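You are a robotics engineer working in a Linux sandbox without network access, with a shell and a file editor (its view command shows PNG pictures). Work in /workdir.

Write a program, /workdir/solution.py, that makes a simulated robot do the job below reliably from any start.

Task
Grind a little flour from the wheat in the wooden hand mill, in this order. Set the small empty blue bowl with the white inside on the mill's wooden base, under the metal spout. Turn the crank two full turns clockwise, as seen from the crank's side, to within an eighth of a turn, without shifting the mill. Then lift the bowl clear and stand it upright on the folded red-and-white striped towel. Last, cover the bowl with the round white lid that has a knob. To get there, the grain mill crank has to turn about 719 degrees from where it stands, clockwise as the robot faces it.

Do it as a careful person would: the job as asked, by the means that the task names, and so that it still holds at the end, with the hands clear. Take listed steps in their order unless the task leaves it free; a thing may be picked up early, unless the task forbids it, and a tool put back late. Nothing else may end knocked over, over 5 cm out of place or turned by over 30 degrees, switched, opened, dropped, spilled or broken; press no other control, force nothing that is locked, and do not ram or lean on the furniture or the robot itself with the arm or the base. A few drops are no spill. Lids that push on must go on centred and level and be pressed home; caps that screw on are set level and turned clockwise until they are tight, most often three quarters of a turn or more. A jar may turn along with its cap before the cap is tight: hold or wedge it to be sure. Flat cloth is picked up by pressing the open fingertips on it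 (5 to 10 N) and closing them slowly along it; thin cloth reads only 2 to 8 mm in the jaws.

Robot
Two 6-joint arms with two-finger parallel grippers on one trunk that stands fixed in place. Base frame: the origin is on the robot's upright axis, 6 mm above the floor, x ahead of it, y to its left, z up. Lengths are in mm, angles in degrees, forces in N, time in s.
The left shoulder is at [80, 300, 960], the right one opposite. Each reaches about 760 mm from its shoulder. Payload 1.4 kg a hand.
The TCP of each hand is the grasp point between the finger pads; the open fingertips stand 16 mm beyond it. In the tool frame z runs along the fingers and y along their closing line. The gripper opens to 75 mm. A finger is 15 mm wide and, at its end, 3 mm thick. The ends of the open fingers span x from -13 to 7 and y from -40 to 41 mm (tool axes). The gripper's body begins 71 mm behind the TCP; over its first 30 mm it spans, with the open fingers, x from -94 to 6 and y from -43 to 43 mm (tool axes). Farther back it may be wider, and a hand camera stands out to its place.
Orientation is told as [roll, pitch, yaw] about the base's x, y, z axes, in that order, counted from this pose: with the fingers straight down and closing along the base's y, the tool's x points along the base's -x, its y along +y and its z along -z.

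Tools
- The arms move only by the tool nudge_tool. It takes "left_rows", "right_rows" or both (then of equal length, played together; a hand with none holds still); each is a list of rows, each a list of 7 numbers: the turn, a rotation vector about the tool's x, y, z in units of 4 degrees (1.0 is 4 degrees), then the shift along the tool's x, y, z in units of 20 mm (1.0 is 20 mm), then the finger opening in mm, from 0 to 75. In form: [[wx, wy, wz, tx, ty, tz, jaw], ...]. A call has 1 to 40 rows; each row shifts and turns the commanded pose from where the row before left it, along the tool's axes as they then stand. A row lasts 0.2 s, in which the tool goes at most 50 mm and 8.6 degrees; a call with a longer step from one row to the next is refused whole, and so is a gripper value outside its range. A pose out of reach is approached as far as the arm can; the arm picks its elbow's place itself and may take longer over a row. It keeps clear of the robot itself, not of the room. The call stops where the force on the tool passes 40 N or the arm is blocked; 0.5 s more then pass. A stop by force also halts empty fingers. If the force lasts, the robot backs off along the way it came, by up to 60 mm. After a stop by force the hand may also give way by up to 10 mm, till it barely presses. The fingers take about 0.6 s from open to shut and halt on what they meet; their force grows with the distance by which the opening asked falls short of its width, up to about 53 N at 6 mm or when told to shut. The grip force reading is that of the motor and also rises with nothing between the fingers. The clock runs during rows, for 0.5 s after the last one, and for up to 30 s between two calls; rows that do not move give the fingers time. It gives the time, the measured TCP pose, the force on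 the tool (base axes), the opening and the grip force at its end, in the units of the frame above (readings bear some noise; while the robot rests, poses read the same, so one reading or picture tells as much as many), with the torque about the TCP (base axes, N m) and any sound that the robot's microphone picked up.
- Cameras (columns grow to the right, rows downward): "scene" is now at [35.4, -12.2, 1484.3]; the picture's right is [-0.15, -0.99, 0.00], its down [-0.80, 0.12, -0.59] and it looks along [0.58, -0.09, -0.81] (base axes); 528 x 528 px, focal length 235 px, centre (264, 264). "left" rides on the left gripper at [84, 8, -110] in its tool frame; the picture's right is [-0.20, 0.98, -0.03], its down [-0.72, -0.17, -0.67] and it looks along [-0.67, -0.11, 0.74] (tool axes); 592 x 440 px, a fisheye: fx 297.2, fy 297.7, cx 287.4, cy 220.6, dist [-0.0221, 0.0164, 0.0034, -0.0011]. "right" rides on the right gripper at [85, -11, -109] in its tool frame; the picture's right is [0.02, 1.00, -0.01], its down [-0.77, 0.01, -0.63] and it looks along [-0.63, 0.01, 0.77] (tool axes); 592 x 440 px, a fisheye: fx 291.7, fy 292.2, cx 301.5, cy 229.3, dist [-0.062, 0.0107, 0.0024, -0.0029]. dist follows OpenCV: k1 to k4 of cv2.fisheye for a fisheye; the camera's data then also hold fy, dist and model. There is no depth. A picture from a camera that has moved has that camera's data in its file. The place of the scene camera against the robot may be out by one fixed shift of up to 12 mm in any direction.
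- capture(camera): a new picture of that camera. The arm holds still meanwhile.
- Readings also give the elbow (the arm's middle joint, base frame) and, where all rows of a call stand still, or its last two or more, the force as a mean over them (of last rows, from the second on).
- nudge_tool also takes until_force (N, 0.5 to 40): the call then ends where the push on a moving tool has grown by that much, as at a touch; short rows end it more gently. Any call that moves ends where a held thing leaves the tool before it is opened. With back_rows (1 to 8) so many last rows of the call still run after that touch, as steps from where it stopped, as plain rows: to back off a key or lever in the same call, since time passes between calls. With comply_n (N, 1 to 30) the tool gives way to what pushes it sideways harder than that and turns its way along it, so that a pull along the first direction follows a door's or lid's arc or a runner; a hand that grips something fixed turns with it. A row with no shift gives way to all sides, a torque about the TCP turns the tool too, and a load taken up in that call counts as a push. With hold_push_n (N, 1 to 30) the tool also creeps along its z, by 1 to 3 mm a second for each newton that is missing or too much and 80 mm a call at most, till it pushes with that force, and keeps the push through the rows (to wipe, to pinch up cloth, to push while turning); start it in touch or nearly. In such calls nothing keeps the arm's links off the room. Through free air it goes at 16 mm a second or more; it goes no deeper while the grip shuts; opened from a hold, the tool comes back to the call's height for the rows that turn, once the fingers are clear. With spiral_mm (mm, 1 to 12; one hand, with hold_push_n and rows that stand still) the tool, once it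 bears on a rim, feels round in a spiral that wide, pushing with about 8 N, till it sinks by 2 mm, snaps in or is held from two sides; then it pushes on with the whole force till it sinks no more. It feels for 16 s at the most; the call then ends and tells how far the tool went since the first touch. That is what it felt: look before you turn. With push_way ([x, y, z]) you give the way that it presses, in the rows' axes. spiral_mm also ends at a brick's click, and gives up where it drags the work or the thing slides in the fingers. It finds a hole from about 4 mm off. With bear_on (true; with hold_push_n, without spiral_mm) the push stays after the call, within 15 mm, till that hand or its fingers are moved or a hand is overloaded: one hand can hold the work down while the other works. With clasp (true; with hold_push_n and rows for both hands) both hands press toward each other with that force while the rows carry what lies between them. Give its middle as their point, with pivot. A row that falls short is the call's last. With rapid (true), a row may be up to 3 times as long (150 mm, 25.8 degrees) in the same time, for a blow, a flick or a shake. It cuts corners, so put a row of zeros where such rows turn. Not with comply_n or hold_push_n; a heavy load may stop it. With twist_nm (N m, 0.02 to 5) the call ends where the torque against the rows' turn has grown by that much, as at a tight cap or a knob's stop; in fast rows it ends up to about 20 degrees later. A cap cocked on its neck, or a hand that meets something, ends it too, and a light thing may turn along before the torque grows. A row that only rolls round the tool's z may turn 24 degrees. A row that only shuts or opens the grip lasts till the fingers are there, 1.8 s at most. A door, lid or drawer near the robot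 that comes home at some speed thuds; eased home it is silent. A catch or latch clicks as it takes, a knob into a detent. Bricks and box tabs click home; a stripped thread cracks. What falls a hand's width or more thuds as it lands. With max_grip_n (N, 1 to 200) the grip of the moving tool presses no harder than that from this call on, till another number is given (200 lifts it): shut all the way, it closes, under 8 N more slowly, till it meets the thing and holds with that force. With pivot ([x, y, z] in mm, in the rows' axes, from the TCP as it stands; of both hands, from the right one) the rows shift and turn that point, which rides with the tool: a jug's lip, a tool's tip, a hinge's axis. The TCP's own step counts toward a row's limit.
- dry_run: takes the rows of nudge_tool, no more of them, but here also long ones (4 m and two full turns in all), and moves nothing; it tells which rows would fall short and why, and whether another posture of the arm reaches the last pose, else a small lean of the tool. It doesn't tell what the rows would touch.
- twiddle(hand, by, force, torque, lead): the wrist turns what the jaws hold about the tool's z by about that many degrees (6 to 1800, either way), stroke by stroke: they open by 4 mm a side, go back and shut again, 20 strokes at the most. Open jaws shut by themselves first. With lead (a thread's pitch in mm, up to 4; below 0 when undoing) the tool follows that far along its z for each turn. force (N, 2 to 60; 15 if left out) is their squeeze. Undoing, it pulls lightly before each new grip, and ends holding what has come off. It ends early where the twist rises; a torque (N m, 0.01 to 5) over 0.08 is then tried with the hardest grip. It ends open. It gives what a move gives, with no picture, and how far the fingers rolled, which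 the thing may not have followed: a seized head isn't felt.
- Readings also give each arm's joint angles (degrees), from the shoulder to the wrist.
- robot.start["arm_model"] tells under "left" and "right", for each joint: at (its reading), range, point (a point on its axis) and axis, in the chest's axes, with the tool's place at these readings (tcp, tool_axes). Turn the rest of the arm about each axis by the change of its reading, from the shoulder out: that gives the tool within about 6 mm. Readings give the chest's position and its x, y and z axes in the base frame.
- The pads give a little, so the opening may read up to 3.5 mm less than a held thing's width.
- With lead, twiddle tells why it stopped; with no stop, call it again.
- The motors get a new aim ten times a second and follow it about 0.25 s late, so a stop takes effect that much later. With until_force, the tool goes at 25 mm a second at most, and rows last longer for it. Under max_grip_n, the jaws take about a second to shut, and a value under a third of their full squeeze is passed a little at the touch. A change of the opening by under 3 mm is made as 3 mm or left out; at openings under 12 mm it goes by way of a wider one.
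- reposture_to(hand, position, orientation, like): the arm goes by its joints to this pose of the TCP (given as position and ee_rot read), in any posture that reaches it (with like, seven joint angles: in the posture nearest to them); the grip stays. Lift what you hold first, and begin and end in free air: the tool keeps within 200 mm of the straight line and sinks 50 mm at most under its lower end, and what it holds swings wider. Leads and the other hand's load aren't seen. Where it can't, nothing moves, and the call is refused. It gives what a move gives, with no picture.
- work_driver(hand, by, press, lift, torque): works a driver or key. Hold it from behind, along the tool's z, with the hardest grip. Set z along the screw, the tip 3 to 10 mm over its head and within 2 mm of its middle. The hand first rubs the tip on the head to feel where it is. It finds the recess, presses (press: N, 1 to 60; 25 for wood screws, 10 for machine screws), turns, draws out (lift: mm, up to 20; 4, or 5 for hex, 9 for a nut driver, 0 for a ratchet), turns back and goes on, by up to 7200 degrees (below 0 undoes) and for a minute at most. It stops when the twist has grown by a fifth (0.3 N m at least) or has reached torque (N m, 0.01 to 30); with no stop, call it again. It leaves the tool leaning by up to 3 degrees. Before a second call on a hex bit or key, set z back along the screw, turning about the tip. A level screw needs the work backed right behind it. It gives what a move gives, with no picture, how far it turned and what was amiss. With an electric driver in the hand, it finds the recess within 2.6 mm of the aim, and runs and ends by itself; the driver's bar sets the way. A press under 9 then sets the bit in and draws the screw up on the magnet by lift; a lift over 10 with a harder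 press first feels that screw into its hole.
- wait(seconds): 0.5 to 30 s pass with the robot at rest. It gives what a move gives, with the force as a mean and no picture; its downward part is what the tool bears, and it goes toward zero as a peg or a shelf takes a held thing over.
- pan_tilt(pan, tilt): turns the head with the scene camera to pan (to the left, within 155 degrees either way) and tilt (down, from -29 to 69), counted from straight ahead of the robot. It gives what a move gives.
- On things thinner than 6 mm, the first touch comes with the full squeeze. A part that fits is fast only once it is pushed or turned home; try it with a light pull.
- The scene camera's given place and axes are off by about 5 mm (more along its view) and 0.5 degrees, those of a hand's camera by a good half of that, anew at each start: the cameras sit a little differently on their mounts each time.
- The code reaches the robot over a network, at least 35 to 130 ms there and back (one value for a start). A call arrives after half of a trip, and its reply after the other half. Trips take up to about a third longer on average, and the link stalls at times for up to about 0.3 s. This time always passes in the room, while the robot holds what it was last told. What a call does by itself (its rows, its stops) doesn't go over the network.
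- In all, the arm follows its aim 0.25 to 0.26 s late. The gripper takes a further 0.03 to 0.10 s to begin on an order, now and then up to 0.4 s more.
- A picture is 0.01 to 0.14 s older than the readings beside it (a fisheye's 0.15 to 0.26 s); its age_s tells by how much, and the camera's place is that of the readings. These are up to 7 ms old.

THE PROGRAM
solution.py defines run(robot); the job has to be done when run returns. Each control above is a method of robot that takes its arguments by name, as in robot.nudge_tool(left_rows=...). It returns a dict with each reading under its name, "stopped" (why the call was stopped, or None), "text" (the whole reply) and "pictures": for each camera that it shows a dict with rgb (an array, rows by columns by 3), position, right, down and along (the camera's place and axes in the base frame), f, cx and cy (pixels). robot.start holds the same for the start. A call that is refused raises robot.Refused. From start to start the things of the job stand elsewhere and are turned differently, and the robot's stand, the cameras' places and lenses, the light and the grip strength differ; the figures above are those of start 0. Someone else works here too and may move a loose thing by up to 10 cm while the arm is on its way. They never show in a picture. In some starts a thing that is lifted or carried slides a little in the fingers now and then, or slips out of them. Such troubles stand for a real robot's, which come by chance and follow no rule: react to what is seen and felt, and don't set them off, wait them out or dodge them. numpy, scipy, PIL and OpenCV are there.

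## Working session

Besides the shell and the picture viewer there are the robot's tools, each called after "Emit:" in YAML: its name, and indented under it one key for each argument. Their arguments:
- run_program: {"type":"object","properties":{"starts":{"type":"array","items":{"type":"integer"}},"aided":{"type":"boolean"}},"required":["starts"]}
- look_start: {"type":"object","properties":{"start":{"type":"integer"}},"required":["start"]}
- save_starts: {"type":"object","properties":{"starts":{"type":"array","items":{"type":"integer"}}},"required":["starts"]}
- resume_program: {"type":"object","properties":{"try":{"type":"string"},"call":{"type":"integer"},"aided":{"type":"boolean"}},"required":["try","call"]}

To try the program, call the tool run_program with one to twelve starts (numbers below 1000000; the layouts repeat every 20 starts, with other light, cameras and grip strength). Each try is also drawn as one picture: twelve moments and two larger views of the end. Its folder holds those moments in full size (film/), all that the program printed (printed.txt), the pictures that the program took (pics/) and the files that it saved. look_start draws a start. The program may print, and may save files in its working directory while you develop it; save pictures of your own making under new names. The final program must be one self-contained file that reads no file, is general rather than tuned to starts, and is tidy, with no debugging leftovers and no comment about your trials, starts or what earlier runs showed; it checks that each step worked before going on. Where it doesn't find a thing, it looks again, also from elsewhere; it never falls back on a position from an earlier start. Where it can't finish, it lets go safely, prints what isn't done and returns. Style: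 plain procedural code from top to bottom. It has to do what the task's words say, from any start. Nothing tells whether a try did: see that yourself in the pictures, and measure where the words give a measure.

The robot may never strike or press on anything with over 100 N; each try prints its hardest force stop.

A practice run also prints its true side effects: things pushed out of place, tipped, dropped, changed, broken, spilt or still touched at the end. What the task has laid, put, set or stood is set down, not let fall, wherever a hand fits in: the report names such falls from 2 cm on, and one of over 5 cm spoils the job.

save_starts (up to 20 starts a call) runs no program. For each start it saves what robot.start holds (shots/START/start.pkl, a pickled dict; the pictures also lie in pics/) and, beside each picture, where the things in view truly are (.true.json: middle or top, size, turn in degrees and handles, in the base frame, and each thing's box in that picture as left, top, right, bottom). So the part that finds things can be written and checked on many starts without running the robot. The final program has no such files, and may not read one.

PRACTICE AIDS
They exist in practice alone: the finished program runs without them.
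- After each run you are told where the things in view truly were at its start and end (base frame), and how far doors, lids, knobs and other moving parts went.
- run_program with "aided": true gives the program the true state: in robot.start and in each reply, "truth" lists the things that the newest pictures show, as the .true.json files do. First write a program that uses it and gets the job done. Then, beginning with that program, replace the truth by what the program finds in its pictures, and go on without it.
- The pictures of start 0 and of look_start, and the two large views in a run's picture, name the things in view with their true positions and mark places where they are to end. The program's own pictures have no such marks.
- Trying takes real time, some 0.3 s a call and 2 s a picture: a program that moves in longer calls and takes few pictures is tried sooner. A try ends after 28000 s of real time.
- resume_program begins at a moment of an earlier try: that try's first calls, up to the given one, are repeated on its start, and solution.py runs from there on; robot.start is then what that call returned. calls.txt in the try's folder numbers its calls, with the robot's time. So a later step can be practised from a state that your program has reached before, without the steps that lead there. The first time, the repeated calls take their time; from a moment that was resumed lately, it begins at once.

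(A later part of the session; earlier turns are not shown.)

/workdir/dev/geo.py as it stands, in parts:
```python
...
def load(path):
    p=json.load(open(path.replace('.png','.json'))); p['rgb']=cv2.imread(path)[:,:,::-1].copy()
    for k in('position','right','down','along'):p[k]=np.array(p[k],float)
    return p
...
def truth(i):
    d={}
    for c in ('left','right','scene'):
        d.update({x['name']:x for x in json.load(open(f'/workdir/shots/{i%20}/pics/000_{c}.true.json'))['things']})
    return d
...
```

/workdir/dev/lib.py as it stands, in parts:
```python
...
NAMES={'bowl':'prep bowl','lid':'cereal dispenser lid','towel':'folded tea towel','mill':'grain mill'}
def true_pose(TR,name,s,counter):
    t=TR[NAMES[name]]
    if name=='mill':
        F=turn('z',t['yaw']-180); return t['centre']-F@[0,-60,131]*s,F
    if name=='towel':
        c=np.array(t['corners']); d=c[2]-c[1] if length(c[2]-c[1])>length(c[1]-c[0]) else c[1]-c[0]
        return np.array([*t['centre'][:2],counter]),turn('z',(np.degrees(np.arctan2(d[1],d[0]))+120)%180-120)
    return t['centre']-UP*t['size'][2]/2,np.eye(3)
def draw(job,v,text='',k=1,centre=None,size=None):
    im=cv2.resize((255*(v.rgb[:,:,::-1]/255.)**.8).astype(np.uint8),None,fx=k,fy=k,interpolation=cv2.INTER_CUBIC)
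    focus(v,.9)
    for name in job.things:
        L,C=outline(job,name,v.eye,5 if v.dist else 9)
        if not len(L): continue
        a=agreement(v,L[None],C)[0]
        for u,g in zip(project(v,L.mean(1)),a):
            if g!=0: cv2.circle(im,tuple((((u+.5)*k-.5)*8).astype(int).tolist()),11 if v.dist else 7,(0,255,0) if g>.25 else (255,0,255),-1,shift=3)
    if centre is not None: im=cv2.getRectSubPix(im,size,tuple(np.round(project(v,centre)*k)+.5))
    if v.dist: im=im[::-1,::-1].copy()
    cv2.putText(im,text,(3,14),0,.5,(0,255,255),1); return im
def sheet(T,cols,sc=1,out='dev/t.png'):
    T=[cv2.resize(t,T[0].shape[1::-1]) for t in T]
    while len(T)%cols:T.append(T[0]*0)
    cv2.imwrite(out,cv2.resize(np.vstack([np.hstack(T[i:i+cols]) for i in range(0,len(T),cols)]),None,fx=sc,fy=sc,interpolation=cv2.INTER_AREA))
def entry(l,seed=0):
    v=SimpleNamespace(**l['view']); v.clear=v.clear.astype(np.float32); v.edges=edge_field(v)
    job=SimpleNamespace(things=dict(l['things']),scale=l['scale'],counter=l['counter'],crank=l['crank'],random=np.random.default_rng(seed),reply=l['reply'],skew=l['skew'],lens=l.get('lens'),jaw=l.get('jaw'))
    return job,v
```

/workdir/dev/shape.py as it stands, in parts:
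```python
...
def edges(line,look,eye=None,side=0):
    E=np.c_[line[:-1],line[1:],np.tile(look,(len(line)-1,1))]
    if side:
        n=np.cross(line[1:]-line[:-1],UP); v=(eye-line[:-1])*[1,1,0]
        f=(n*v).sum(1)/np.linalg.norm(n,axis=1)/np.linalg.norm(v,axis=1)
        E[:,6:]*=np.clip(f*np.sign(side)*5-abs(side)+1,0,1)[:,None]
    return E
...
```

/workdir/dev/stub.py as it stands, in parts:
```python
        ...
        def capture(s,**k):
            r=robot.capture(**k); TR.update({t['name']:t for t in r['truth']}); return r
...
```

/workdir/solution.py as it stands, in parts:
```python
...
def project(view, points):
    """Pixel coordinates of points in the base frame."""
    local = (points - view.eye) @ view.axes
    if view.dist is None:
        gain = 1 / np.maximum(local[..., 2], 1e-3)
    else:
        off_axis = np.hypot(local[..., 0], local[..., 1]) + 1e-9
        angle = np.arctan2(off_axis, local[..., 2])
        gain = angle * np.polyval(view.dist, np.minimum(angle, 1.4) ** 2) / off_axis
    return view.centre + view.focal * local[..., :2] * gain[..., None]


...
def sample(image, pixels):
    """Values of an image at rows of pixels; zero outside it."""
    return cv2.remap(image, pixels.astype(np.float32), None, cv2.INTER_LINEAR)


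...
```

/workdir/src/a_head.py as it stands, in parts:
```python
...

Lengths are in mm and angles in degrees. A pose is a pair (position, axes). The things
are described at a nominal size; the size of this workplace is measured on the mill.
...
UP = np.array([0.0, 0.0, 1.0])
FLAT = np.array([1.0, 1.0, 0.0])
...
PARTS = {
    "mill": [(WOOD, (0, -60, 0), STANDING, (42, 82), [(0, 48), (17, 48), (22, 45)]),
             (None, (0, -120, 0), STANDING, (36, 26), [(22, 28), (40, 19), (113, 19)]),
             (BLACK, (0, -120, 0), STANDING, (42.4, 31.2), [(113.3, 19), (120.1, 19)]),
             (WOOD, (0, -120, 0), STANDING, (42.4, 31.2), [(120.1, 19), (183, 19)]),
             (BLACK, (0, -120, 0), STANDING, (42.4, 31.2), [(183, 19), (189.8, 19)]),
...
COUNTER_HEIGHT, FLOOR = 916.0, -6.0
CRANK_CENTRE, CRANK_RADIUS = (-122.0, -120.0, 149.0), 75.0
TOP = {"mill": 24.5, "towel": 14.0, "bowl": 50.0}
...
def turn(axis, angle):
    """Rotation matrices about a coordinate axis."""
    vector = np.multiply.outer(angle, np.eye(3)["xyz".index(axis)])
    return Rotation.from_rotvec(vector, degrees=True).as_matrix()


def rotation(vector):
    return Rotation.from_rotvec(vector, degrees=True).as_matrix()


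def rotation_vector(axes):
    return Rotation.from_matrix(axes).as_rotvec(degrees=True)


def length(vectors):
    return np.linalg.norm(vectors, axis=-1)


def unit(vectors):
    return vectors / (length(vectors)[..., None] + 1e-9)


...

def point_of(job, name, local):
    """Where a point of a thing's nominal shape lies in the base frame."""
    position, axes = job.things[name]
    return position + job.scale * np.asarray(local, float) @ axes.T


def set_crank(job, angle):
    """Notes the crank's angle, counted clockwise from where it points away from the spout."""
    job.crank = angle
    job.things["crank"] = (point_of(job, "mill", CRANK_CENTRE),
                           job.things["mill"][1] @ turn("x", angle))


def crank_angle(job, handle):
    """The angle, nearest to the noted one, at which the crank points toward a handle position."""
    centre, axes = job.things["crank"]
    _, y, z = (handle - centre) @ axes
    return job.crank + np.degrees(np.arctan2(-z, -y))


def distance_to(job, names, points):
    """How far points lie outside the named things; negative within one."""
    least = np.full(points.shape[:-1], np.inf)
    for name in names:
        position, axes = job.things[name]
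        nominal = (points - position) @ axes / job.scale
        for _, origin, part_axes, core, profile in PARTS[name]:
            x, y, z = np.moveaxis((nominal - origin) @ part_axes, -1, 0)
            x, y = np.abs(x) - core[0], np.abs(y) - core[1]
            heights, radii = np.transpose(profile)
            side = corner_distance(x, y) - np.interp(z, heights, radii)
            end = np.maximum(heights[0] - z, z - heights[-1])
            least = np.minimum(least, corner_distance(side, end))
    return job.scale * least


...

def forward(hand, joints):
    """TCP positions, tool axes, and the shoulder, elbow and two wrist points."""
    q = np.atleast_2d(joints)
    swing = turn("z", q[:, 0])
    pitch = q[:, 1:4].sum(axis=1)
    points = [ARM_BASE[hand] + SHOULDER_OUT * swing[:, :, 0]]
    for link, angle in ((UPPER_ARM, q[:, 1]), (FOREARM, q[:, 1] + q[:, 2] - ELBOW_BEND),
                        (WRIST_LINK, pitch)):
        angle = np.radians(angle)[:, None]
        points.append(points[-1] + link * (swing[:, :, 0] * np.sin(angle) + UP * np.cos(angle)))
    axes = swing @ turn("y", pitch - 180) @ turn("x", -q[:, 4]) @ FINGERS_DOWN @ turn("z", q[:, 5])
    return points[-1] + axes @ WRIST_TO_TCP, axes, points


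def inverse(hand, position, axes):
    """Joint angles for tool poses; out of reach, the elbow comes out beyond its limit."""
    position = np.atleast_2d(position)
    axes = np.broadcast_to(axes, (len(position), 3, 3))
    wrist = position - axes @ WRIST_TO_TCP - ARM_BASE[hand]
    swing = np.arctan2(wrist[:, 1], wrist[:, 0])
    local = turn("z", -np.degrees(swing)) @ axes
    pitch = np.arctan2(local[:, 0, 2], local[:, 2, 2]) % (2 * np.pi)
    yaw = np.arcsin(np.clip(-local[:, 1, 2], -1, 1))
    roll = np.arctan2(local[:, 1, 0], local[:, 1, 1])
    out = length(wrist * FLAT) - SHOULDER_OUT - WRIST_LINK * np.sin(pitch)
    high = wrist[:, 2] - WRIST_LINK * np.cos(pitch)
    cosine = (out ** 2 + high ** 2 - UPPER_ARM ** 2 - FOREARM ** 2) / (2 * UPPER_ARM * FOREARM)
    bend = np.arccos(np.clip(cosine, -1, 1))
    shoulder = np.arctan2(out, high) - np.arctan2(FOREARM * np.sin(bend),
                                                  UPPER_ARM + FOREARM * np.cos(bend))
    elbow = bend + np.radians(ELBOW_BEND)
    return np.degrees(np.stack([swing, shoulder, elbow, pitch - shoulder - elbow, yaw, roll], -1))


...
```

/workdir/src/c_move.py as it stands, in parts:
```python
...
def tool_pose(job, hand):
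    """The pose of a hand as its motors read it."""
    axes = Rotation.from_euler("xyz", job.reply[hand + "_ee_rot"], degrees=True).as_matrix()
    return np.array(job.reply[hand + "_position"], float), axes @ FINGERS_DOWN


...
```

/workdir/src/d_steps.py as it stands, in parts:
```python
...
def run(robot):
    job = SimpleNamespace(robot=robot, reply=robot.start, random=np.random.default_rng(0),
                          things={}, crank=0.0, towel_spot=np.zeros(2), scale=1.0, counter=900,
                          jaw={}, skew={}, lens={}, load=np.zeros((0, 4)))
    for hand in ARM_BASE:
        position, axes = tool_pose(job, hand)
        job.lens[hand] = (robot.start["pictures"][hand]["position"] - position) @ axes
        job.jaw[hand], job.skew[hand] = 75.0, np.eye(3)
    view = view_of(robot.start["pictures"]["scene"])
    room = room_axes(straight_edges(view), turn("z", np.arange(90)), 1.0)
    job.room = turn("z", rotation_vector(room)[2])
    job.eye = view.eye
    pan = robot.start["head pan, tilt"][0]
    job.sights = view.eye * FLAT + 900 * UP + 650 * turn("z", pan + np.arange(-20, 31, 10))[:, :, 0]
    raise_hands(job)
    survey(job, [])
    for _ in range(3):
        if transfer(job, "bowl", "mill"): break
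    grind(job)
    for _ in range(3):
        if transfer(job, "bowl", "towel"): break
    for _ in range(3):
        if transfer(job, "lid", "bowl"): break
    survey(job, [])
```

```bash
cd /workdir && python - <<'E'
s=open('src/a_head.py').read()
s=s.replace("def forward(hand, joints)","def forward(base, joints)").replace("def inverse(hand, position","def inverse(base, position").replace("ARM_BASE[hand]","base")
open('src/a_head.py','w').write(s)
E
cat > src/b_see.py <<'E'
# ---------------------------------------------------------------- cameras

def project(view, points):
    """Pixel coordinates of points in the base frame."""
    x, y, z = np.moveaxis((points - view.eye) @ view.axes, -1, 0)
    if view.dist is None:
        gain = 1 / np.maximum(z, 1e-3)
    else:
        off_axis = np.hypot(x, y) + 1e-9
        angle = np.arctan2(off_axis, z)
        gain = angle * np.polyval(view.dist, np.minimum(angle, 1.4) ** 2) / off_axis
    return view.centre + view.focal * np.stack([x * gain, y * gain], axis=-1)


def sample(image, pixels):
    """Values of an image at rows of pixels; zero outside it."""
    return cv2.remap(image, pixels.astype(np.float32), None, cv2.INTER_LINEAR)


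def blurred(image, width):
    return cv2.GaussianBlur(image, (0, 0), width)


def view_of(picture, covers=()):
    """A picture's camera, colours and edges; 'clear' is zero where convex covers hide the room."""
    axes = np.column_stack([picture["right"], picture["down"], picture["along"]])
    view = SimpleNamespace(
        eye=np.array(picture["position"], float), axes=Rotation.from_matrix(axes).as_matrix(),
        focal=np.array([picture["f"], picture.get("fy", picture["f"])]),
        centre=np.array([picture["cx"], picture["cy"]]) - 0.5, dist=None,
        lab=cv2.cvtColor(picture["rgb"].astype(np.float32) / 255, cv2.COLOR_RGB2Lab),
        clear=np.ones(picture["rgb"].shape[:2], np.float32))
    if picture.get("model") == "fisheye":
        view.dist = [*picture["dist"][::-1], 1.0]
        rows, columns = np.indices(view.clear.shape)
        view.clear[np.hypot(columns - view.centre[0], rows - view.centre[1]) > view.focal[0]] = 0
    for corners in covers:
        hull = cv2.convexHull(project(view, corners).clip(-2000, 2000).astype(np.int32))
        cv2.fillConvexPoly(view.clear, hull, 0)
        cv2.polylines(view.clear, [hull], True, 0, 9)
    view.edges = edge_field(view)
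    return view


def edge_field(view):
    """For each pixel, an edge's doubled direction, weighted by how it stands out locally."""
    colours = blurred(view.lab * np.float32([1, K.chroma, K.chroma]), K.pre)
    across, down = (cv2.Scharr(colours, -1, *order, scale=1 / 32) for order in ((1, 0), (0, 1)))
    doubled = ((down - 1j * across) ** 2).sum(axis=2)
    strength = np.sqrt(np.abs(doubled)) + 1e-3
    field = view.clear * doubled / strength / (K.own * strength + (1 - K.own) * blurred(strength, 3) + K.c)
    return np.dstack([field.real, field.imag]).astype(np.float32)


def focus(view, blur):
    """Sets by about how many pixels a line may miss an edge and still agree with it."""
    view.blur = float(blur)
    view.soft_edges = ((blurred(view.edges, blur) - blurred(view.edges, 2 * blur + 4))
                       * K.we * (1 + K.gain * view.blur))
    view.soft_colours = np.dstack([blurred(view.lab, blur), view.clear])


def scene_view(job):
    return view_of(job.robot.capture(camera="scene")["pictures"]["scene"])


def hand_view(job, arm):
    """A view of the hand's camera, without the parts of the picture that the gripper hides."""
    job.reply = job.robot.wait(seconds=0.5)
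    picture = job.robot.capture(camera=arm.name)["pictures"][arm.name]
    position, axes = read = read_pose(job, arm)
    half = job.reply[arm.name + "_width"] / 2
    sections = ((17, (-13, 8), (-1, 4)), (-50, (-90, 12), (-1, 29)), (-66, (-90, 12), (-1, 29)))
    finger = np.array([[x, half + y, z] for z, xs, ys in sections for x in xs for y in ys])
    body = list(product((-94, 10), (-70, 0, 70), (-58, -95, -150)))
    view = view_of(picture, [position + part @ axes.T for part in (finger, finger * [1, -1, 1], body)])
    view.eye, view.axes = compose(tool_pose(job, arm), relative(read, (view.eye, view.axes)))
    return view


E
cat > src/b2_find.py <<'E'
# ---------------------------------------------------------------- matching shapes to pictures

def outline(job, name, eye, spacing=6):
    """Short lines (line, end, xyz) that run round a thing's parts where the eye can see their
    outlines, and for each the colour of its part."""
    around = turn("z", np.arange(5, 360, 10))[:, :, 0]
    lines, colours = [], []
    for colour, origin, axes, core, profile in PARTS[name]:
        if colour is None:
            continue
        rings = [around * radius + np.sign(around) * [*core, 0] + height * UP
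                 for height, radius in profile]
        rays = point_of(job, name, origin + np.vstack(rings) @ axes.T) - eye
        sight = rays.mean(axis=0)
        right = np.cross(sight, UP)
        plane = rays @ np.transpose([right, np.cross(unit(sight), right)]) / (rays @ sight)[:, None]
        hull = cv2.convexHull(plane.astype(np.float32), returnPoints=False)
        corners = rays[np.append(hull, hull[0])]
        way = length(sight) * np.append(0, length(np.diff(unit(corners), axis=0)).cumsum())
        steps = np.linspace(0, way[-1], int(way[-1] / spacing) + 6)
        loop = eye + np.column_stack([np.interp(steps, way, column) for column in corners.T])
        lines += zip(loop[:-1], loop[1:])
        colours += [colour] * (len(loop) - 1)
    lines = np.array(lines)
    between = lines[:, 0] + np.linspace(0.05, 1, 50)[:, None, None] ** 2 * (eye - lines[:, 0])
    in_sight = distance_to(job, job.things, between).min(axis=0) > -0.7
    return lines[in_sight], np.array(colours)[in_sight]


def agreement(view, lines, colours):
    """How well each of the lines (trial, line, end, xyz) lies on an edge of its colour."""
    ends = project(view, lines)
    middle = (ends[:, :, 0] + ends[:, :, 1]) / 2
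    x, y = np.moveaxis(unit(ends[:, :, 1] - ends[:, :, 0]), -1, 0)
    edge = sample(view.soft_edges, middle)
    inward = (K.off * view.blur + 0.5) * np.stack([-y, x], axis=-1)
    inside, outside = (sample(view.soft_colours, middle + way) for way in (inward, -inward))
    contrast = np.einsum("tlc,lc->tl", (inside - outside)[..., :3], colours)
    return (edge[..., 0] * (x * x - y * y) + edge[..., 1] * 2 * x * y
            + inside[..., 3] * outside[..., 3] * contrast / np.hypot(K.sat, contrast))


def displaced(points, pivot, moves):
    """The points after each of the moves: a shift, and a rotation vector about the pivot."""
    turned = (points - pivot).reshape(-1, 3) @ rotation(-moves[:, 3:])
    return (turned + pivot + moves[:, None, :3]).reshape(len(moves), *points.shape)


def fit(job, view, names, shifts, turns=(0, 0, 0), about=None):
    """Moves the named things together to where their outlines lie on the picture's edges.

    They may be off by about shifts along the base's axes, and by turns about the axes of the
    pose 'about' or of the first of them. Gives the mean agreement of the outlines in the picture.
    """
    pivot, frame = about or job.things[names[0]]
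    freedom = block_diag(np.diag(shifts), np.diag(turns) @ frame.T)
    doubt = np.hypot(max(shifts), 1.5 * max(turns)) / length(job.things[names[0]][0] - view.eye)
    rounds = [(K.first, np.inf)]
    moved = np.zeros(6)
    for blur in np.geomspace(np.clip(K.coarse * doubt * view.focal[0], 1.5, K.top), K.fine, K.levels):
        lines, colours = map(np.concatenate, zip(*[outline(job, name, view.eye) for name in names]))
        if len(lines) == 0:
            return 0.0
        ends = project(view, lines)
        shown = sample(view.clear, ends).min(axis=1)
        across = unit(ends[:, 1] - ends[:, 0])[:, ::-1] * [1, -1] * shown[:, None]
        nudged = project(view, displaced(lines[:, 0], pivot, freedom / 10))
        slopes = 10 * ((nudged - ends[:, 0]) * across).sum(axis=2) / blur
        stiffness = slopes @ slopes.T / (shown.sum() + 1)
        focus(view, blur)
        best = np.zeros(6)
        for count, reach in rounds + K.rounds:
            wide = np.isinf(reach)
            scatter = np.linalg.inv(stiffness / reach ** 2 + (1 if wide else K.reg) * np.eye(6))
            trials = job.random.multivariate_normal(best, scatter, count) * freedom.any(axis=1)
            trials[0] = best
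            scores = agreement(view, displaced(lines, pivot, trials @ freedom), colours).sum(axis=1)
            order = np.argsort(K.prior * length(moved + trials) ** 2 - scores)
            best = trials[order[:1 if wide else K.elite]].mean(axis=0)
        rounds = []
        moved += best
        way, spin = np.split(best @ freedom, 2)
        for name in names:
            position, axes = job.things[name]
            job.things[name] = compose((pivot + way, rotation(spin)), (position - pivot, axes))
    return scores.max() / max(shown.sum(), 30)


# ---------------------------------------------------------------- finding things

# A disc (centre, radius) on top of each thing, by whose colours it is told from the others.
PATCH = {"mill": ((0, -105, 262), 45), "towel": ((0, 0, 14), 55),
         "bowl": ((0, 0, 49), 45), "lid": ((0, 0, 13), 55)}


def looks_right(job, view, name, moves=np.zeros((1, 6)), leeway=1.0):
    """Whether a thing's top has its colours in the picture, after each of the moves."""
    centre, radius = PATCH[name]
    spiral = turn("z", 137.5 * np.arange(60))[:, :, 0] * np.sqrt(np.arange(60) / 60)[:, None]
    spots = point_of(job, name, centre + radius / leeway * spiral)
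    colours = sample(view.lab, project(view, displaced(spots, job.things[name][0], moves)))
    (light, red, yellow), spread = colours.mean(axis=1).T, colours.std(axis=1).T
    if name == "mill":
        return (yellow > 5) & (red > -5)
    if name == "towel":
        return (red > 10) & (yellow < 1.4 * red) & (spread[0] > 8) & (spread[1] > 5)
    white = (light > 50) & (np.hypot(red, yellow) < 16) & (spread[2] < 6 * leeway)
    return white & (spread[0] > 4) if name == "lid" else white


def search(job, view, name, heights):
    """The likeliest poses of a thing anywhere on the counter, with its foot at one of the heights."""
    headings = {"mill": range(-30, 61, 15), "towel": range(-90, 90, 15)}.get(name, [0])
    far, bearing = np.transpose(list(product(range(330, 1100, 14), np.arange(-90, 70, 1.2))))
    swings = turn("z", bearing)
    focus(view, 3)
    hits = []
    for height, heading in product(heights, headings):
        below_eye = view.eye * FLAT + height * UP
        job.things[name] = ahead, axes = below_eye + [650, 0, 0], turn("z", heading)
        moves = np.hstack([below_eye + far[:, None] * swings[:, :, 0] - ahead, bearing[:, None] * UP])
        moves = moves[looks_right(job, view, name, moves, 1.3)]
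        if len(moves):
            lines, colours = outline(SimpleNamespace(things={name: (ahead, axes)}, scale=job.scale),
                                     name, view.eye, 14)
            scores = agreement(view, displaced(lines, ahead, moves), colours).mean(axis=1)
            hits += [(scores[k], ahead + moves[k, :3], turn("z", heading + moves[k, 5]))
                     for k in np.argsort(-scores)[:80]]
    hits.sort(key=lambda hit: -hit[0])
    poses = []
    while hits and len(poses) < 5:
        poses.append(hits[0][1:])
        hits = [hit for hit in hits if length(hit[1] - poses[-1][0]) > 40]
    return poses


def rest(job, view, name):
    """Slides a thing along its line of sight until it stands on whatever lies beneath it."""
    position, axes = job.things[name]
    supports = {"bowl": ["mill", "towel"], "lid": ["bowl", "mill", "towel"]}.get(name, [])
    for support in [*filter(job.things.get, supports), None]:
        height = job.counter if support is None else point_of(job, support, TOP[support] * UP)[2]
        foot = view.eye + (position - view.eye) * (height - view.eye[2]) / (position - view.eye)[2]
        if support is None or distance_to(job, [support], foot - 8 * UP) < 0:
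            job.things[name] = foot, axes
            return


def best_of(job, view, name, poses):
    """Fits a thing from each of the poses and keeps the best. Gives its agreement."""
    turns = (0, 0, 6 if name in ("mill", "towel") else 0)
    results = [(0.0, job.things.get(name))]
    for job.things[name] in poses:
        quality = fit(job, view, [name], (10, 10, 12 if job.counter is None else 4), turns)
        if job.counter is not None:
            rest(job, view, name)
            quality = fit(job, view, [name], (3, 3, 0), turns)
        results.append((quality, job.things[name]))
    quality, job.things[name] = max(results, key=lambda result: result[0])
    return quality


def find(job, view, name):
    """Finds a thing in a scene picture, where it is expected or else anywhere."""
    enough = 0.5 if name == "mill" else 0.8
    known = dict(job.things)
    heights = job.counter + np.array([0, 60] if name == "lid" else [0])
    if name in known and best_of(job, view, name, [known[name]]) > enough:
        return True
    if best_of(job, view, name, search(job, view, name, heights)) > enough:
        return True
    job.things = known
    return False


def measure_workplace(job, view):
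    """Finds the mill at first sight, and by its apparent size the scale and the counter's height."""
    above_floor = view.eye[2] - FLOOR
    heights = view.eye[2] + COUNTER_HEIGHT - above_floor / np.linspace(0.92, 1.08, 6)
    if best_of(job, view, "mill", search(job, view, "mill", heights)) < 0.5:
        job.things = {}
        return
    position, axes = job.things["mill"]
    job.scale = above_floor / (COUNTER_HEIGHT + view.eye[2] - position[2])
    job.things["mill"] = view.eye + job.scale * (position - view.eye), axes
    job.counter = job.things["mill"][0][2]


def see_crank(job, view, doubt):
    """Measures the crank's angle, which may be off by about doubt. Gives the agreement."""
    set_crank(job, job.crank)
    quality = fit(job, view, ["crank"], (1, 1, 1), (doubt, 0, 0))
    set_crank(job, crank_angle(job, point_of(job, "crank", [0, -CRANK_RADIUS, 0])))
    return quality


K = SimpleNamespace(chroma=1.5, pre=0.7, own=0.3, c=1.5, coarse=0.35, top=14, fine=0.9, levels=5, rounds=[(70, .6), (70, .4), (70, .25)], first=1500, prior=1.0, elite=6, reg=3, dog=1.0, gain=0.4, off=1.2, we=0.7, sat=1.5)

E
python - <<'E'
s=open('/workdir/src/a_head.py').read()
s=s.replace('''def point_of(''','''def compose(frame, pose):
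    """A pose that is given in a frame, in the base frame."""
    return frame[0] + frame[1] @ pose[0], frame[1] @ pose[1]


def relative(frame, pose):
    """A pose as seen from a frame."""
    return (pose[0] - frame[0]) @ frame[1], frame[1].T @ pose[1]


def point_of(''')
a=s.index("def crank_angle"); b=s.index("def distance_to")
s=s[:a]+'''def crank_angle(job, handle):
    """The angle, nearest to the noted one, at which the crank points toward a handle position."""
    _, y, z = (handle - point_of(job, "mill", CRANK_CENTRE)) @ job.things["mill"][1]
    return job.crank + (np.degrees(np.arctan2(-z, -y)) - job.crank + 180) % 360 - 180


'''+s[b:]
open('/workdir/src/a_head.py','w').write(s)
s=open('/workdir/dev/lib.py').read()
s=s.replace("v.clear=v.clear.astype(np.float32);","v.clear=v.clear.astype(np.float32); v.lab=cv2.cvtColor(v.rgb.astype(np.float32)/255,cv2.COLOR_RGB2Lab);")
s=s.replace("v.rgb[:,:,::-1]/255.","cv2.cvtColor(v.lab,cv2.COLOR_Lab2BGR).clip(0,1)")
open('/workdir/dev/lib.py','w').write(s)
E
cat > dev/s1.py <<'E'
exec(open('dev/lib.py').read())
import geo
T=[]; _b=best_of; Q=[]
def best_of(*a):
    q=_b(*a); Q.append(q); return q
for i in range(20):
    v=view_of(geo.load(f'shots/{i}/pics/000_scene.png')); TR=geo.truth(i); t=time.time()
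    job=SimpleNamespace(things={},scale=1.0,counter=None,crank=0,random=np.random.default_rng(0))
    measure_workplace(job,v); s=job.scale; q=see_crank(job,v,90)
    ts=TR['folded tea towel']; ts=max(length(np.diff(ts['corners'],axis=0)))/162.5
    o=f'{i} s {s/ts:.3f} q {Q[-1]:.2f} crank {job.crank:.0f} {q:.2f}'; p,A=job.things['mill']
    if 'grain mill' in TR:
        tp,tA=true_pose(TR,'mill',TR['grain mill']['size'][2]/262,0); o+=f' {(p-tp).round()} yaw {rotation_vector(A@tA.T)[2]:.1f} rel {rotation_vector(tA)[2]-np.degrees(np.arctan2(*(tp-v.eye)[1::-1])):.0f}'
    for name in('towel','bowl','lid'):
        ok=find(job,v,name); o+=f' | {name} {Q[-1]:.2f}'
        if ok and NAMES[name] in TR: o+=f' {(job.things[name][0]-true_pose(TR,name,s,job.counter)[0])[:2].round()}'
    print(o,round(time.time()-t),flush=True); T.append(draw(job,v,str(i),2,point_of(job,'mill',[0,80,60]),(400,300)))
sheet(T,5)
E
python dev/s1.py
```

```text
0 s 1.003 q 0.82 crank 39 0.12 [12. 13.  8.] yaw -1.8 rel 12 | towel 1.17 [10.  4.] | bowl 1.22 [8. 9.] | lid 1.36 [ 8. 10.] 12
1 s 1.010 q 0.82 crank -1 0.92 | towel 1.09 [10. -0.] | bowl 0.76 | lid 0.99 [ 326. -281.] 10
2 s 1.010 q 0.88 crank -2 0.86 [9. 3. 5.] yaw -1.5 rel 1 | towel 1.32 [ 7. 14.] | bowl 1.29 [7. 4.] | lid 1.13 [10.  9.] 12
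3 s 1.002 q 0.79 crank 96 0.14 [ 17. -11.  -4.] yaw -2.2 rel 33 | towel 1.10 [ 9. -6.] | bowl 1.19 [  8. -11.] | lid 1.47 [  9. -10.] 12
4 s 1.000 q 0.91 crank -2 0.88 [ 4. 13.  0.] yaw -1.0 rel 5 | towel 1.25 [4. 6.] | bowl 1.06 [ 1. 11.] | lid 1.04 [352. -51.] 19
5 s 0.999 q 0.78 crank -1 0.82 [1. 3. 7.] yaw -1.6 rel 11 | towel 1.15 [ 1. -3.] | bowl 1.16 [-1.  5.] | lid 1.36 [1. 9.] 20
6 s 0.996 q 0.93 crank -0 0.67 [11.  6.  0.] yaw -1.3 rel -16 | towel 1.17 [12.  1.] | bowl 1.08 [9. 7.] | lid 1.06 [401.  -5.] 19
7 s 1.001 q 0.92 crank -0 0.55 [ 8. 10.  2.] yaw -0.6 rel -6 | towel 1.31 [12. 14.] | bowl 1.17 [9. 8.] | lid 1.28 [10. 10.] 21
8 s 1.002 q 0.93 crank -1 1.00 [5. 4. 3.] yaw -1.3 rel 18 | towel 1.23 [ 6. 14.] | bowl 1.19 [3. 3.] | lid 1.09 [353. -76.] 25Traceback (most recent call last):
  File "/workdir/dev/s1.py", line 9, in <module>
    measure_workplace(job,v); s=job.scale; q=see_crank(job,v,90)
                                             ~~~~~~~~~^^^^^^^^^^
  File "<string>", line 458, in see_crank
  File "<string>", line 117, in set_crank
  File "<string>", line 110, in point_of
KeyError: 'mill'
```

```bash
cd /workdir && ls -la . src dev runs && cat src/a_head.py
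```

```text
.:
total 72
drwxr-xr-x  9 agent agent  4096 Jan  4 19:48 .
drwxr-xr-x 22 root  root   4096 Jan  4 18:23 ..
drwxr-xr-x  2 agent agent  4096 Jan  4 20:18 dev
drwxr-xr-x  2 agent agent  4096 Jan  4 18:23 pics
drwxr-xr-x 11 agent agent  4096 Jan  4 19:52 runs
drwxr-xr-x 22 agent agent  4096 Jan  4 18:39 shots
-rw-r--r--  1 agent agent 35604 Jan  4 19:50 solution.py
drwxr-xr-x  2 agent agent  4096 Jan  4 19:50 src
drwxr-xr-x  2 agent agent  4096 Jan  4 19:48 src_old
drwxr-xr-x  3 agent agent  4096 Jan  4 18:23 start0

dev:
total 20896
drwxr-xr-x 2 agent agent    4096 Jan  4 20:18 .
drwxr-xr-x 9 agent agent    4096 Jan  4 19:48 ..
-rw-r--r-- 1 agent agent     530 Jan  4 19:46 crops.py
-rw-r--r-- 1 agent agent   41521 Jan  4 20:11 err.pkl
-rw-r--r-- 1 agent agent    1144 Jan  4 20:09 f1.py
-rw-r--r-- 1 agent agent    1632 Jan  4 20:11 f2.py
-rw-r--r-- 1 agent agent    1392 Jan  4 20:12 f3.py
-rw-r--r-- 1 agent agent    1405 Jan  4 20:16 f4.py
-rw-r--r-- 1 agent agent    1741 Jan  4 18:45 geo.py
-rw-r--r-- 1 agent agent    3377 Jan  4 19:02 kin.py
-rw-r--r-- 1 agent agent    2184 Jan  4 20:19 lib.py
-rw-r--r-- 1 agent agent 3263905 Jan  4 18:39 m0.png
-rw-r--r-- 1 agent agent 3165199 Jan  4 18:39 m1.png
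-rw-r--r-- 1 agent agent    1465 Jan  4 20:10 m1.py
-rw-r--r-- 1 agent agent 3476773 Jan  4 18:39 m2.png
-rw-r--r-- 1 agent agent 3571055 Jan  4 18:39 m3.png
-rw-r--r-- 1 agent agent 3496093 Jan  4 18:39 m4.png
-rw-r--r-- 1 agent agent    2471 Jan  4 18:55 manh.py
-rw-r--r-- 1 agent agent     447 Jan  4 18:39 mont.py
-rw-r--r-- 1 agent agent    1581 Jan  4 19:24 offplan.py
-rw-r--r-- 1 agent agent    1822 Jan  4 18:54 ortho.py
-rw-r--r-- 1 agent agent     688 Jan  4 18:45 ov.py
-rw-r--r-- 1 agent agent    1108 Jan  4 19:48 over3.py
-rw-r--r-- 1 agent agent     295 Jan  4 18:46 plan0.py
-rw-r--r-- 1 agent agent    1143 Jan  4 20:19 s1.py
-rw-r--r-- 1 agent agent    1303 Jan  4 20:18 s2.py
-rw-r--r-- 1 agent agent    3928 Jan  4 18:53 sfm.py
-rw-r--r-- 1 agent agent    4398 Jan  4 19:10 shape.py
-rw-r--r-- 1 agent agent    2049 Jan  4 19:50 stub.py
-rw-r--r-- 1 agent agent    3418 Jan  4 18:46 survey.py
-rw-r--r-- 1 agent agent 2433671 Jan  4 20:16 t.png
-rw-r--r-- 1 agent agent 1824247 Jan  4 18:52 t2.png
-rw-r--r-- 1 agent agent     697 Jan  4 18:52 tile.py
-rw-r--r-- 1 agent agent     973 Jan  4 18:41 truth.py

runs:
total 44
drwxr-xr-x 11 agent agent 4096 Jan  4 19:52 .
drwxr-xr-x  9 agent agent 4096 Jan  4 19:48 ..
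drwxr-xr-x  4 agent agent 4096 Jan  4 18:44 002_start0
drwxr-xr-x  4 agent agent 4096 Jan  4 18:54 003_start0
drwxr-xr-x  4 agent agent 4096 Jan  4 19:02 004_start0
drwxr-xr-x  4 agent agent 4096 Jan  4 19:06 005_start0
drwxr-xr-x  4 agent agent 4096 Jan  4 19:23 006_start0
drwxr-xr-x  4 agent agent 4096 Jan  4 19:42 007_start0
drwxr-xr-x  4 agent agent 4096 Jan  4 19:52 008_start1
drwxr-xr-x  4 agent agent 4096 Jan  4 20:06 008_start12
drwxr-xr-x  4 agent agent 4096 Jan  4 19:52 008_start3

src:
total 60
drwxr-xr-x 2 agent agent  4096 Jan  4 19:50 .
drwxr-xr-x 9 agent agent  4096 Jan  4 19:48 ..
-rw-r--r-- 1 agent agent  8750 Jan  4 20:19 a_head.py
-rw-r--r-- 1 agent agent 10218 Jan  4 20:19 b2_find.py
-rw-r--r-- 1 agent agent  3772 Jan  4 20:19 b_see.py
-rw-r--r-- 1 agent agent  7499 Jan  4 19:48 c_move.py
-rw-r--r-- 1 agent agent 12959 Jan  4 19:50 d_steps.py
"""Grinds flour in the hand mill, then stands the bowl on the towel and covers it.

Lengths are in mm and angles in degrees. A pose is a pair (position, axes). The things
are described at a nominal size; the size of this workplace is measured on the mill.
"""
from itertools import product
from types import SimpleNamespace

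import cv2
import numpy as np
from scipy.linalg import block_diag
from scipy.spatial.transform import Rotation

UP = np.array([0.0, 0.0, 1.0])
FLAT = np.array([1.0, 1.0, 0.0])
FINGERS_DOWN = np.diag([-1.0, 1.0, -1.0])

# The arms. Joints: swing, shoulder, elbow, wrist pitch, wrist yaw, roll.
ARM_BASE = {"left": np.array([60.0, 300.0, 960.0]), "right": np.array([60.0, -300.0, 960.0])}
SHOULDER_OUT, UPPER_ARM, FOREARM, ELBOW_BEND, WRIST_LINK = 20.0, 264.0, 252.2, 13.76, 74.0
WRIST_TO_TCP = np.array([43.9, 0.0, 166.4])
JOINT_LOW = np.array([-140.0, -87.0, 24.0, -87.0, -87.0, -110.0])
JOINT_HIGH = np.array([140.0, 117.0, 174.0, 87.0, 87.0, 110.0])

# Balls (x, y, z, radius) in the tool frame that cover one shut finger and the hand's body.
FINGER_BALLS = np.array([[-8, 1, 12, 5], [3, 1, 12, 5], [-22, 4, -10, 7], [0, 4, -10, 7],
                         [-40, 10, -35, 12], [-5, 10, -35, 12],
                         [-75, 14, -58, 15], [-40, 14, -58, 15], [-6, 14, -58, 15]], float)
BODY_BALLS = np.array([[-75, -28, -85, 20], [-75, 28, -85, 20], [-12, -28, -85, 20],
                       [-12, 28, -85, 20], [-44, 0, -115, 33], [-44, 0, -160, 35],
                       [35, 0, -116, 10]], float)

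# How a part stands out from what lies around it, as weights on the change of L, a and b.
WOOD, BLACK, BROWN = (0.01, 0.05, 0.06), (-0.05, 0.0, -0.06), (-0.02, 0.08, 0.0)
RED, BLUE, WHITE, STEEL = (0.0, 0.07, 0.0), (0.0, 0.03, -0.1), (0.06, 0.0, 0.03), (0.0, 0.0, 0.0)

# The things, as convex parts: (colour, origin, axes, core, profile). A part's section is the
# rectangle of half sizes 'core' grown by a radius; its profile lists (height, radius) along its z.
# The mill's frame lies on the counter below the spout, x along the axle and away from the crank.
# The crank's frame lies on the axle, with the handle's middle on its -y axis.
STANDING = np.eye(3)
LYING = Rotation.from_euler("y", -90, degrees=True).as_matrix()
SLOPING = Rotation.from_euler("x", 69, degrees=True).as_matrix()
PARTS = {
    "mill": [(WOOD, (0, -60, 0), STANDING, (42, 82), [(0, 48), (17, 48), (22, 45)]),
             (None, (0, -120, 0), STANDING, (36, 26), [(22, 28), (40, 19), (113, 19)]),
             (BLACK, (0, -120, 0), STANDING, (42.4, 31.2), [(113.3, 19), (120.1, 19)]),
             (WOOD, (0, -120, 0), STANDING, (42.4, 31.2), [(120.1, 19), (183, 19)]),
             (BLACK, (0, -120, 0), STANDING, (42.4, 31.2), [(183, 19), (189.8, 19)]),
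             (WOOD, (0, -120, 0), STANDING, (42.4, 31.2), [(189.8, 19), (198, 19)]),
             (WOOD, (0, -105, 0), STANDING, (0, 0), [(200, 21), (262, 59.2)]),
             (BLACK, (0, -120, 149), LYING, (0, 0), [(61.4, 23.8), (64, 23.8)]),
             (STEEL, (0, -11, 128), SLOPING, (16.5, 7), [(0, 0.5), (66, 0.5)])],
    "crank": [(BROWN, (0, -75, 0), LYING, (0, 0), [(-37, 7), (-14, 13), (4, 14.5), (18, 13), (28, 7)]),
              (BLACK, (0, -37.5, 0), LYING, (0, 37.5), [(-47, 8), (-39, 8)])],
    "towel": [(RED, (0, 0, 0), STANDING, (75, 66), [(3, 6), (9, 6), (14, 2)])],
    "bowl": [(BLUE, (0, 0, 0), STANDING, (0, 0),
              [(0, 31), (10, 40), (20, 48), (30, 53), (40, 56), (49.5, 57.6)]),
             (WHITE, (0, 0, 0), STANDING, (0, 0), [(49.5, 54.2)])],
    "lid": [(WHITE, (0, 0, 0), STANDING, (0, 0), [(5.5, 67), (11, 67), (17, 20)]),
            (STEEL, (0, 0, 0), STANDING, (0, 0), [(0, 61), (5.5, 61)]),
            (STEEL, (0, 0, 0), STANDING, (0, 0), [(24, 9.5), (33, 15.5), (44, 11.5)])],
}
COUNTER_HEIGHT, FLOOR = 916.0, -6.0
CRANK_CENTRE, CRANK_RADIUS = (-122.0, -120.0, 149.0), 75.0
TOP = {"mill": 24.5, "towel": 14.0, "bowl": 50.0}


# ---------------------------------------------------------------- geometry

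def turn(axis, angle):
    """Rotation matrices about a coordinate axis."""
    vector = np.multiply.outer(angle, np.eye(3)["xyz".index(axis)])
    return Rotation.from_rotvec(vector, degrees=True).as_matrix()


def rotation(vector):
    return Rotation.from_rotvec(vector, degrees=True).as_matrix()


def rotation_vector(axes):
    return Rotation.from_matrix(axes).as_rotvec(degrees=True)


def length(vectors):
    return np.linalg.norm(vectors, axis=-1)


def unit(vectors):
    return vectors / (length(vectors)[..., None] + 1e-9)


def lean_of(axes):
    """How far the z axis leans from the upright."""
    return np.degrees(np.arccos(np.clip(axes[..., 2, 2], -1, 1)))


def compose(frame, pose):
    """A pose that is given in a frame, in the base frame."""
    return frame[0] + frame[1] @ pose[0], frame[1] @ pose[1]


def relative(frame, pose):
    """A pose as seen from a frame."""
    return (pose[0] - frame[0]) @ frame[1], frame[1].T @ pose[1]


def point_of(job, name, local):
    """Where a point of a thing's nominal shape lies in the base frame."""
    position, axes = job.things[name]
    return position + job.scale * np.asarray(local, float) @ axes.T


def set_crank(job, angle):
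    """Notes the crank's angle, counted clockwise from where it points away from the spout."""
    job.crank = angle
    job.things["crank"] = (point_of(job, "mill", CRANK_CENTRE),
                           job.things["mill"][1] @ turn("x", angle))


def crank_angle(job, handle):
    """The angle, nearest to the noted one, at which the crank points toward a handle position."""
    _, y, z = (handle - point_of(job, "mill", CRANK_CENTRE)) @ job.things["mill"][1]
    return job.crank + (np.degrees(np.arctan2(-z, -y)) - job.crank + 180) % 360 - 180


def distance_to(job, names, points):
    """How far points lie outside the named things; negative within one."""
    least = np.full(points.shape[:-1], np.inf)
    for name in names:
        position, axes = job.things[name]
        nominal = (points - position) @ axes / job.scale
        for _, origin, part_axes, core, profile in PARTS[name]:
            x, y, z = np.moveaxis((nominal - origin) @ part_axes, -1, 0)
            x, y = np.abs(x) - core[0], np.abs(y) - core[1]
            heights, radii = np.transpose(profile)
            side = corner_distance(x, y) - np.interp(z, heights, radii)
            end = np.maximum(heights[0] - z, z - heights[-1])
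            least = np.minimum(least, corner_distance(side, end))
    return job.scale * least


def corner_distance(first, second):
    """The signed distance from a square corner, given those from its two faces."""
    return (np.hypot(np.maximum(first, 0), np.maximum(second, 0))
            + np.minimum(np.maximum(first, second), 0))


def forward(base, joints):
    """TCP positions, tool axes, and the shoulder, elbow and two wrist points."""
    q = np.atleast_2d(joints)
    swing = turn("z", q[:, 0])
    pitch = q[:, 1:4].sum(axis=1)
    points = [base + SHOULDER_OUT * swing[:, :, 0]]
    for link, angle in ((UPPER_ARM, q[:, 1]), (FOREARM, q[:, 1] + q[:, 2] - ELBOW_BEND),
                        (WRIST_LINK, pitch)):
        angle = np.radians(angle)[:, None]
        points.append(points[-1] + link * (swing[:, :, 0] * np.sin(angle) + UP * np.cos(angle)))
    axes = swing @ turn("y", pitch - 180) @ turn("x", -q[:, 4]) @ FINGERS_DOWN @ turn("z", q[:, 5])
    return points[-1] + axes @ WRIST_TO_TCP, axes, points


def inverse(base, position, axes):
    """Joint angles for tool poses; out of reach, the elbow comes out beyond its limit."""
    position = np.atleast_2d(position)
    axes = np.broadcast_to(axes, (len(position), 3, 3))
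    wrist = position - axes @ WRIST_TO_TCP - base
    swing = np.arctan2(wrist[:, 1], wrist[:, 0])
    local = turn("z", -np.degrees(swing)) @ axes
    pitch = np.arctan2(local[:, 0, 2], local[:, 2, 2]) % (2 * np.pi)
    yaw = np.arcsin(np.clip(-local[:, 1, 2], -1, 1))
    roll = np.arctan2(local[:, 1, 0], local[:, 1, 1])
    out = length(wrist * FLAT) - SHOULDER_OUT - WRIST_LINK * np.sin(pitch)
    high = wrist[:, 2] - WRIST_LINK * np.cos(pitch)
    cosine = (out ** 2 + high ** 2 - UPPER_ARM ** 2 - FOREARM ** 2) / (2 * UPPER_ARM * FOREARM)
    bend = np.arccos(np.clip(cosine, -1, 1))
    shoulder = np.arctan2(out, high) - np.arctan2(FOREARM * np.sin(bend),
                                                  UPPER_ARM + FOREARM * np.cos(bend))
    elbow = bend + np.radians(ELBOW_BEND)
    return np.degrees(np.stack([swing, shoulder, elbow, pitch - shoulder - elbow, yaw, roll], -1))


def slack(joints):
    """How far the joints stay from their nearest limit."""
    return np.minimum(joints - JOINT_LOW, JOINT_HIGH - joints).min(axis=-1)
```

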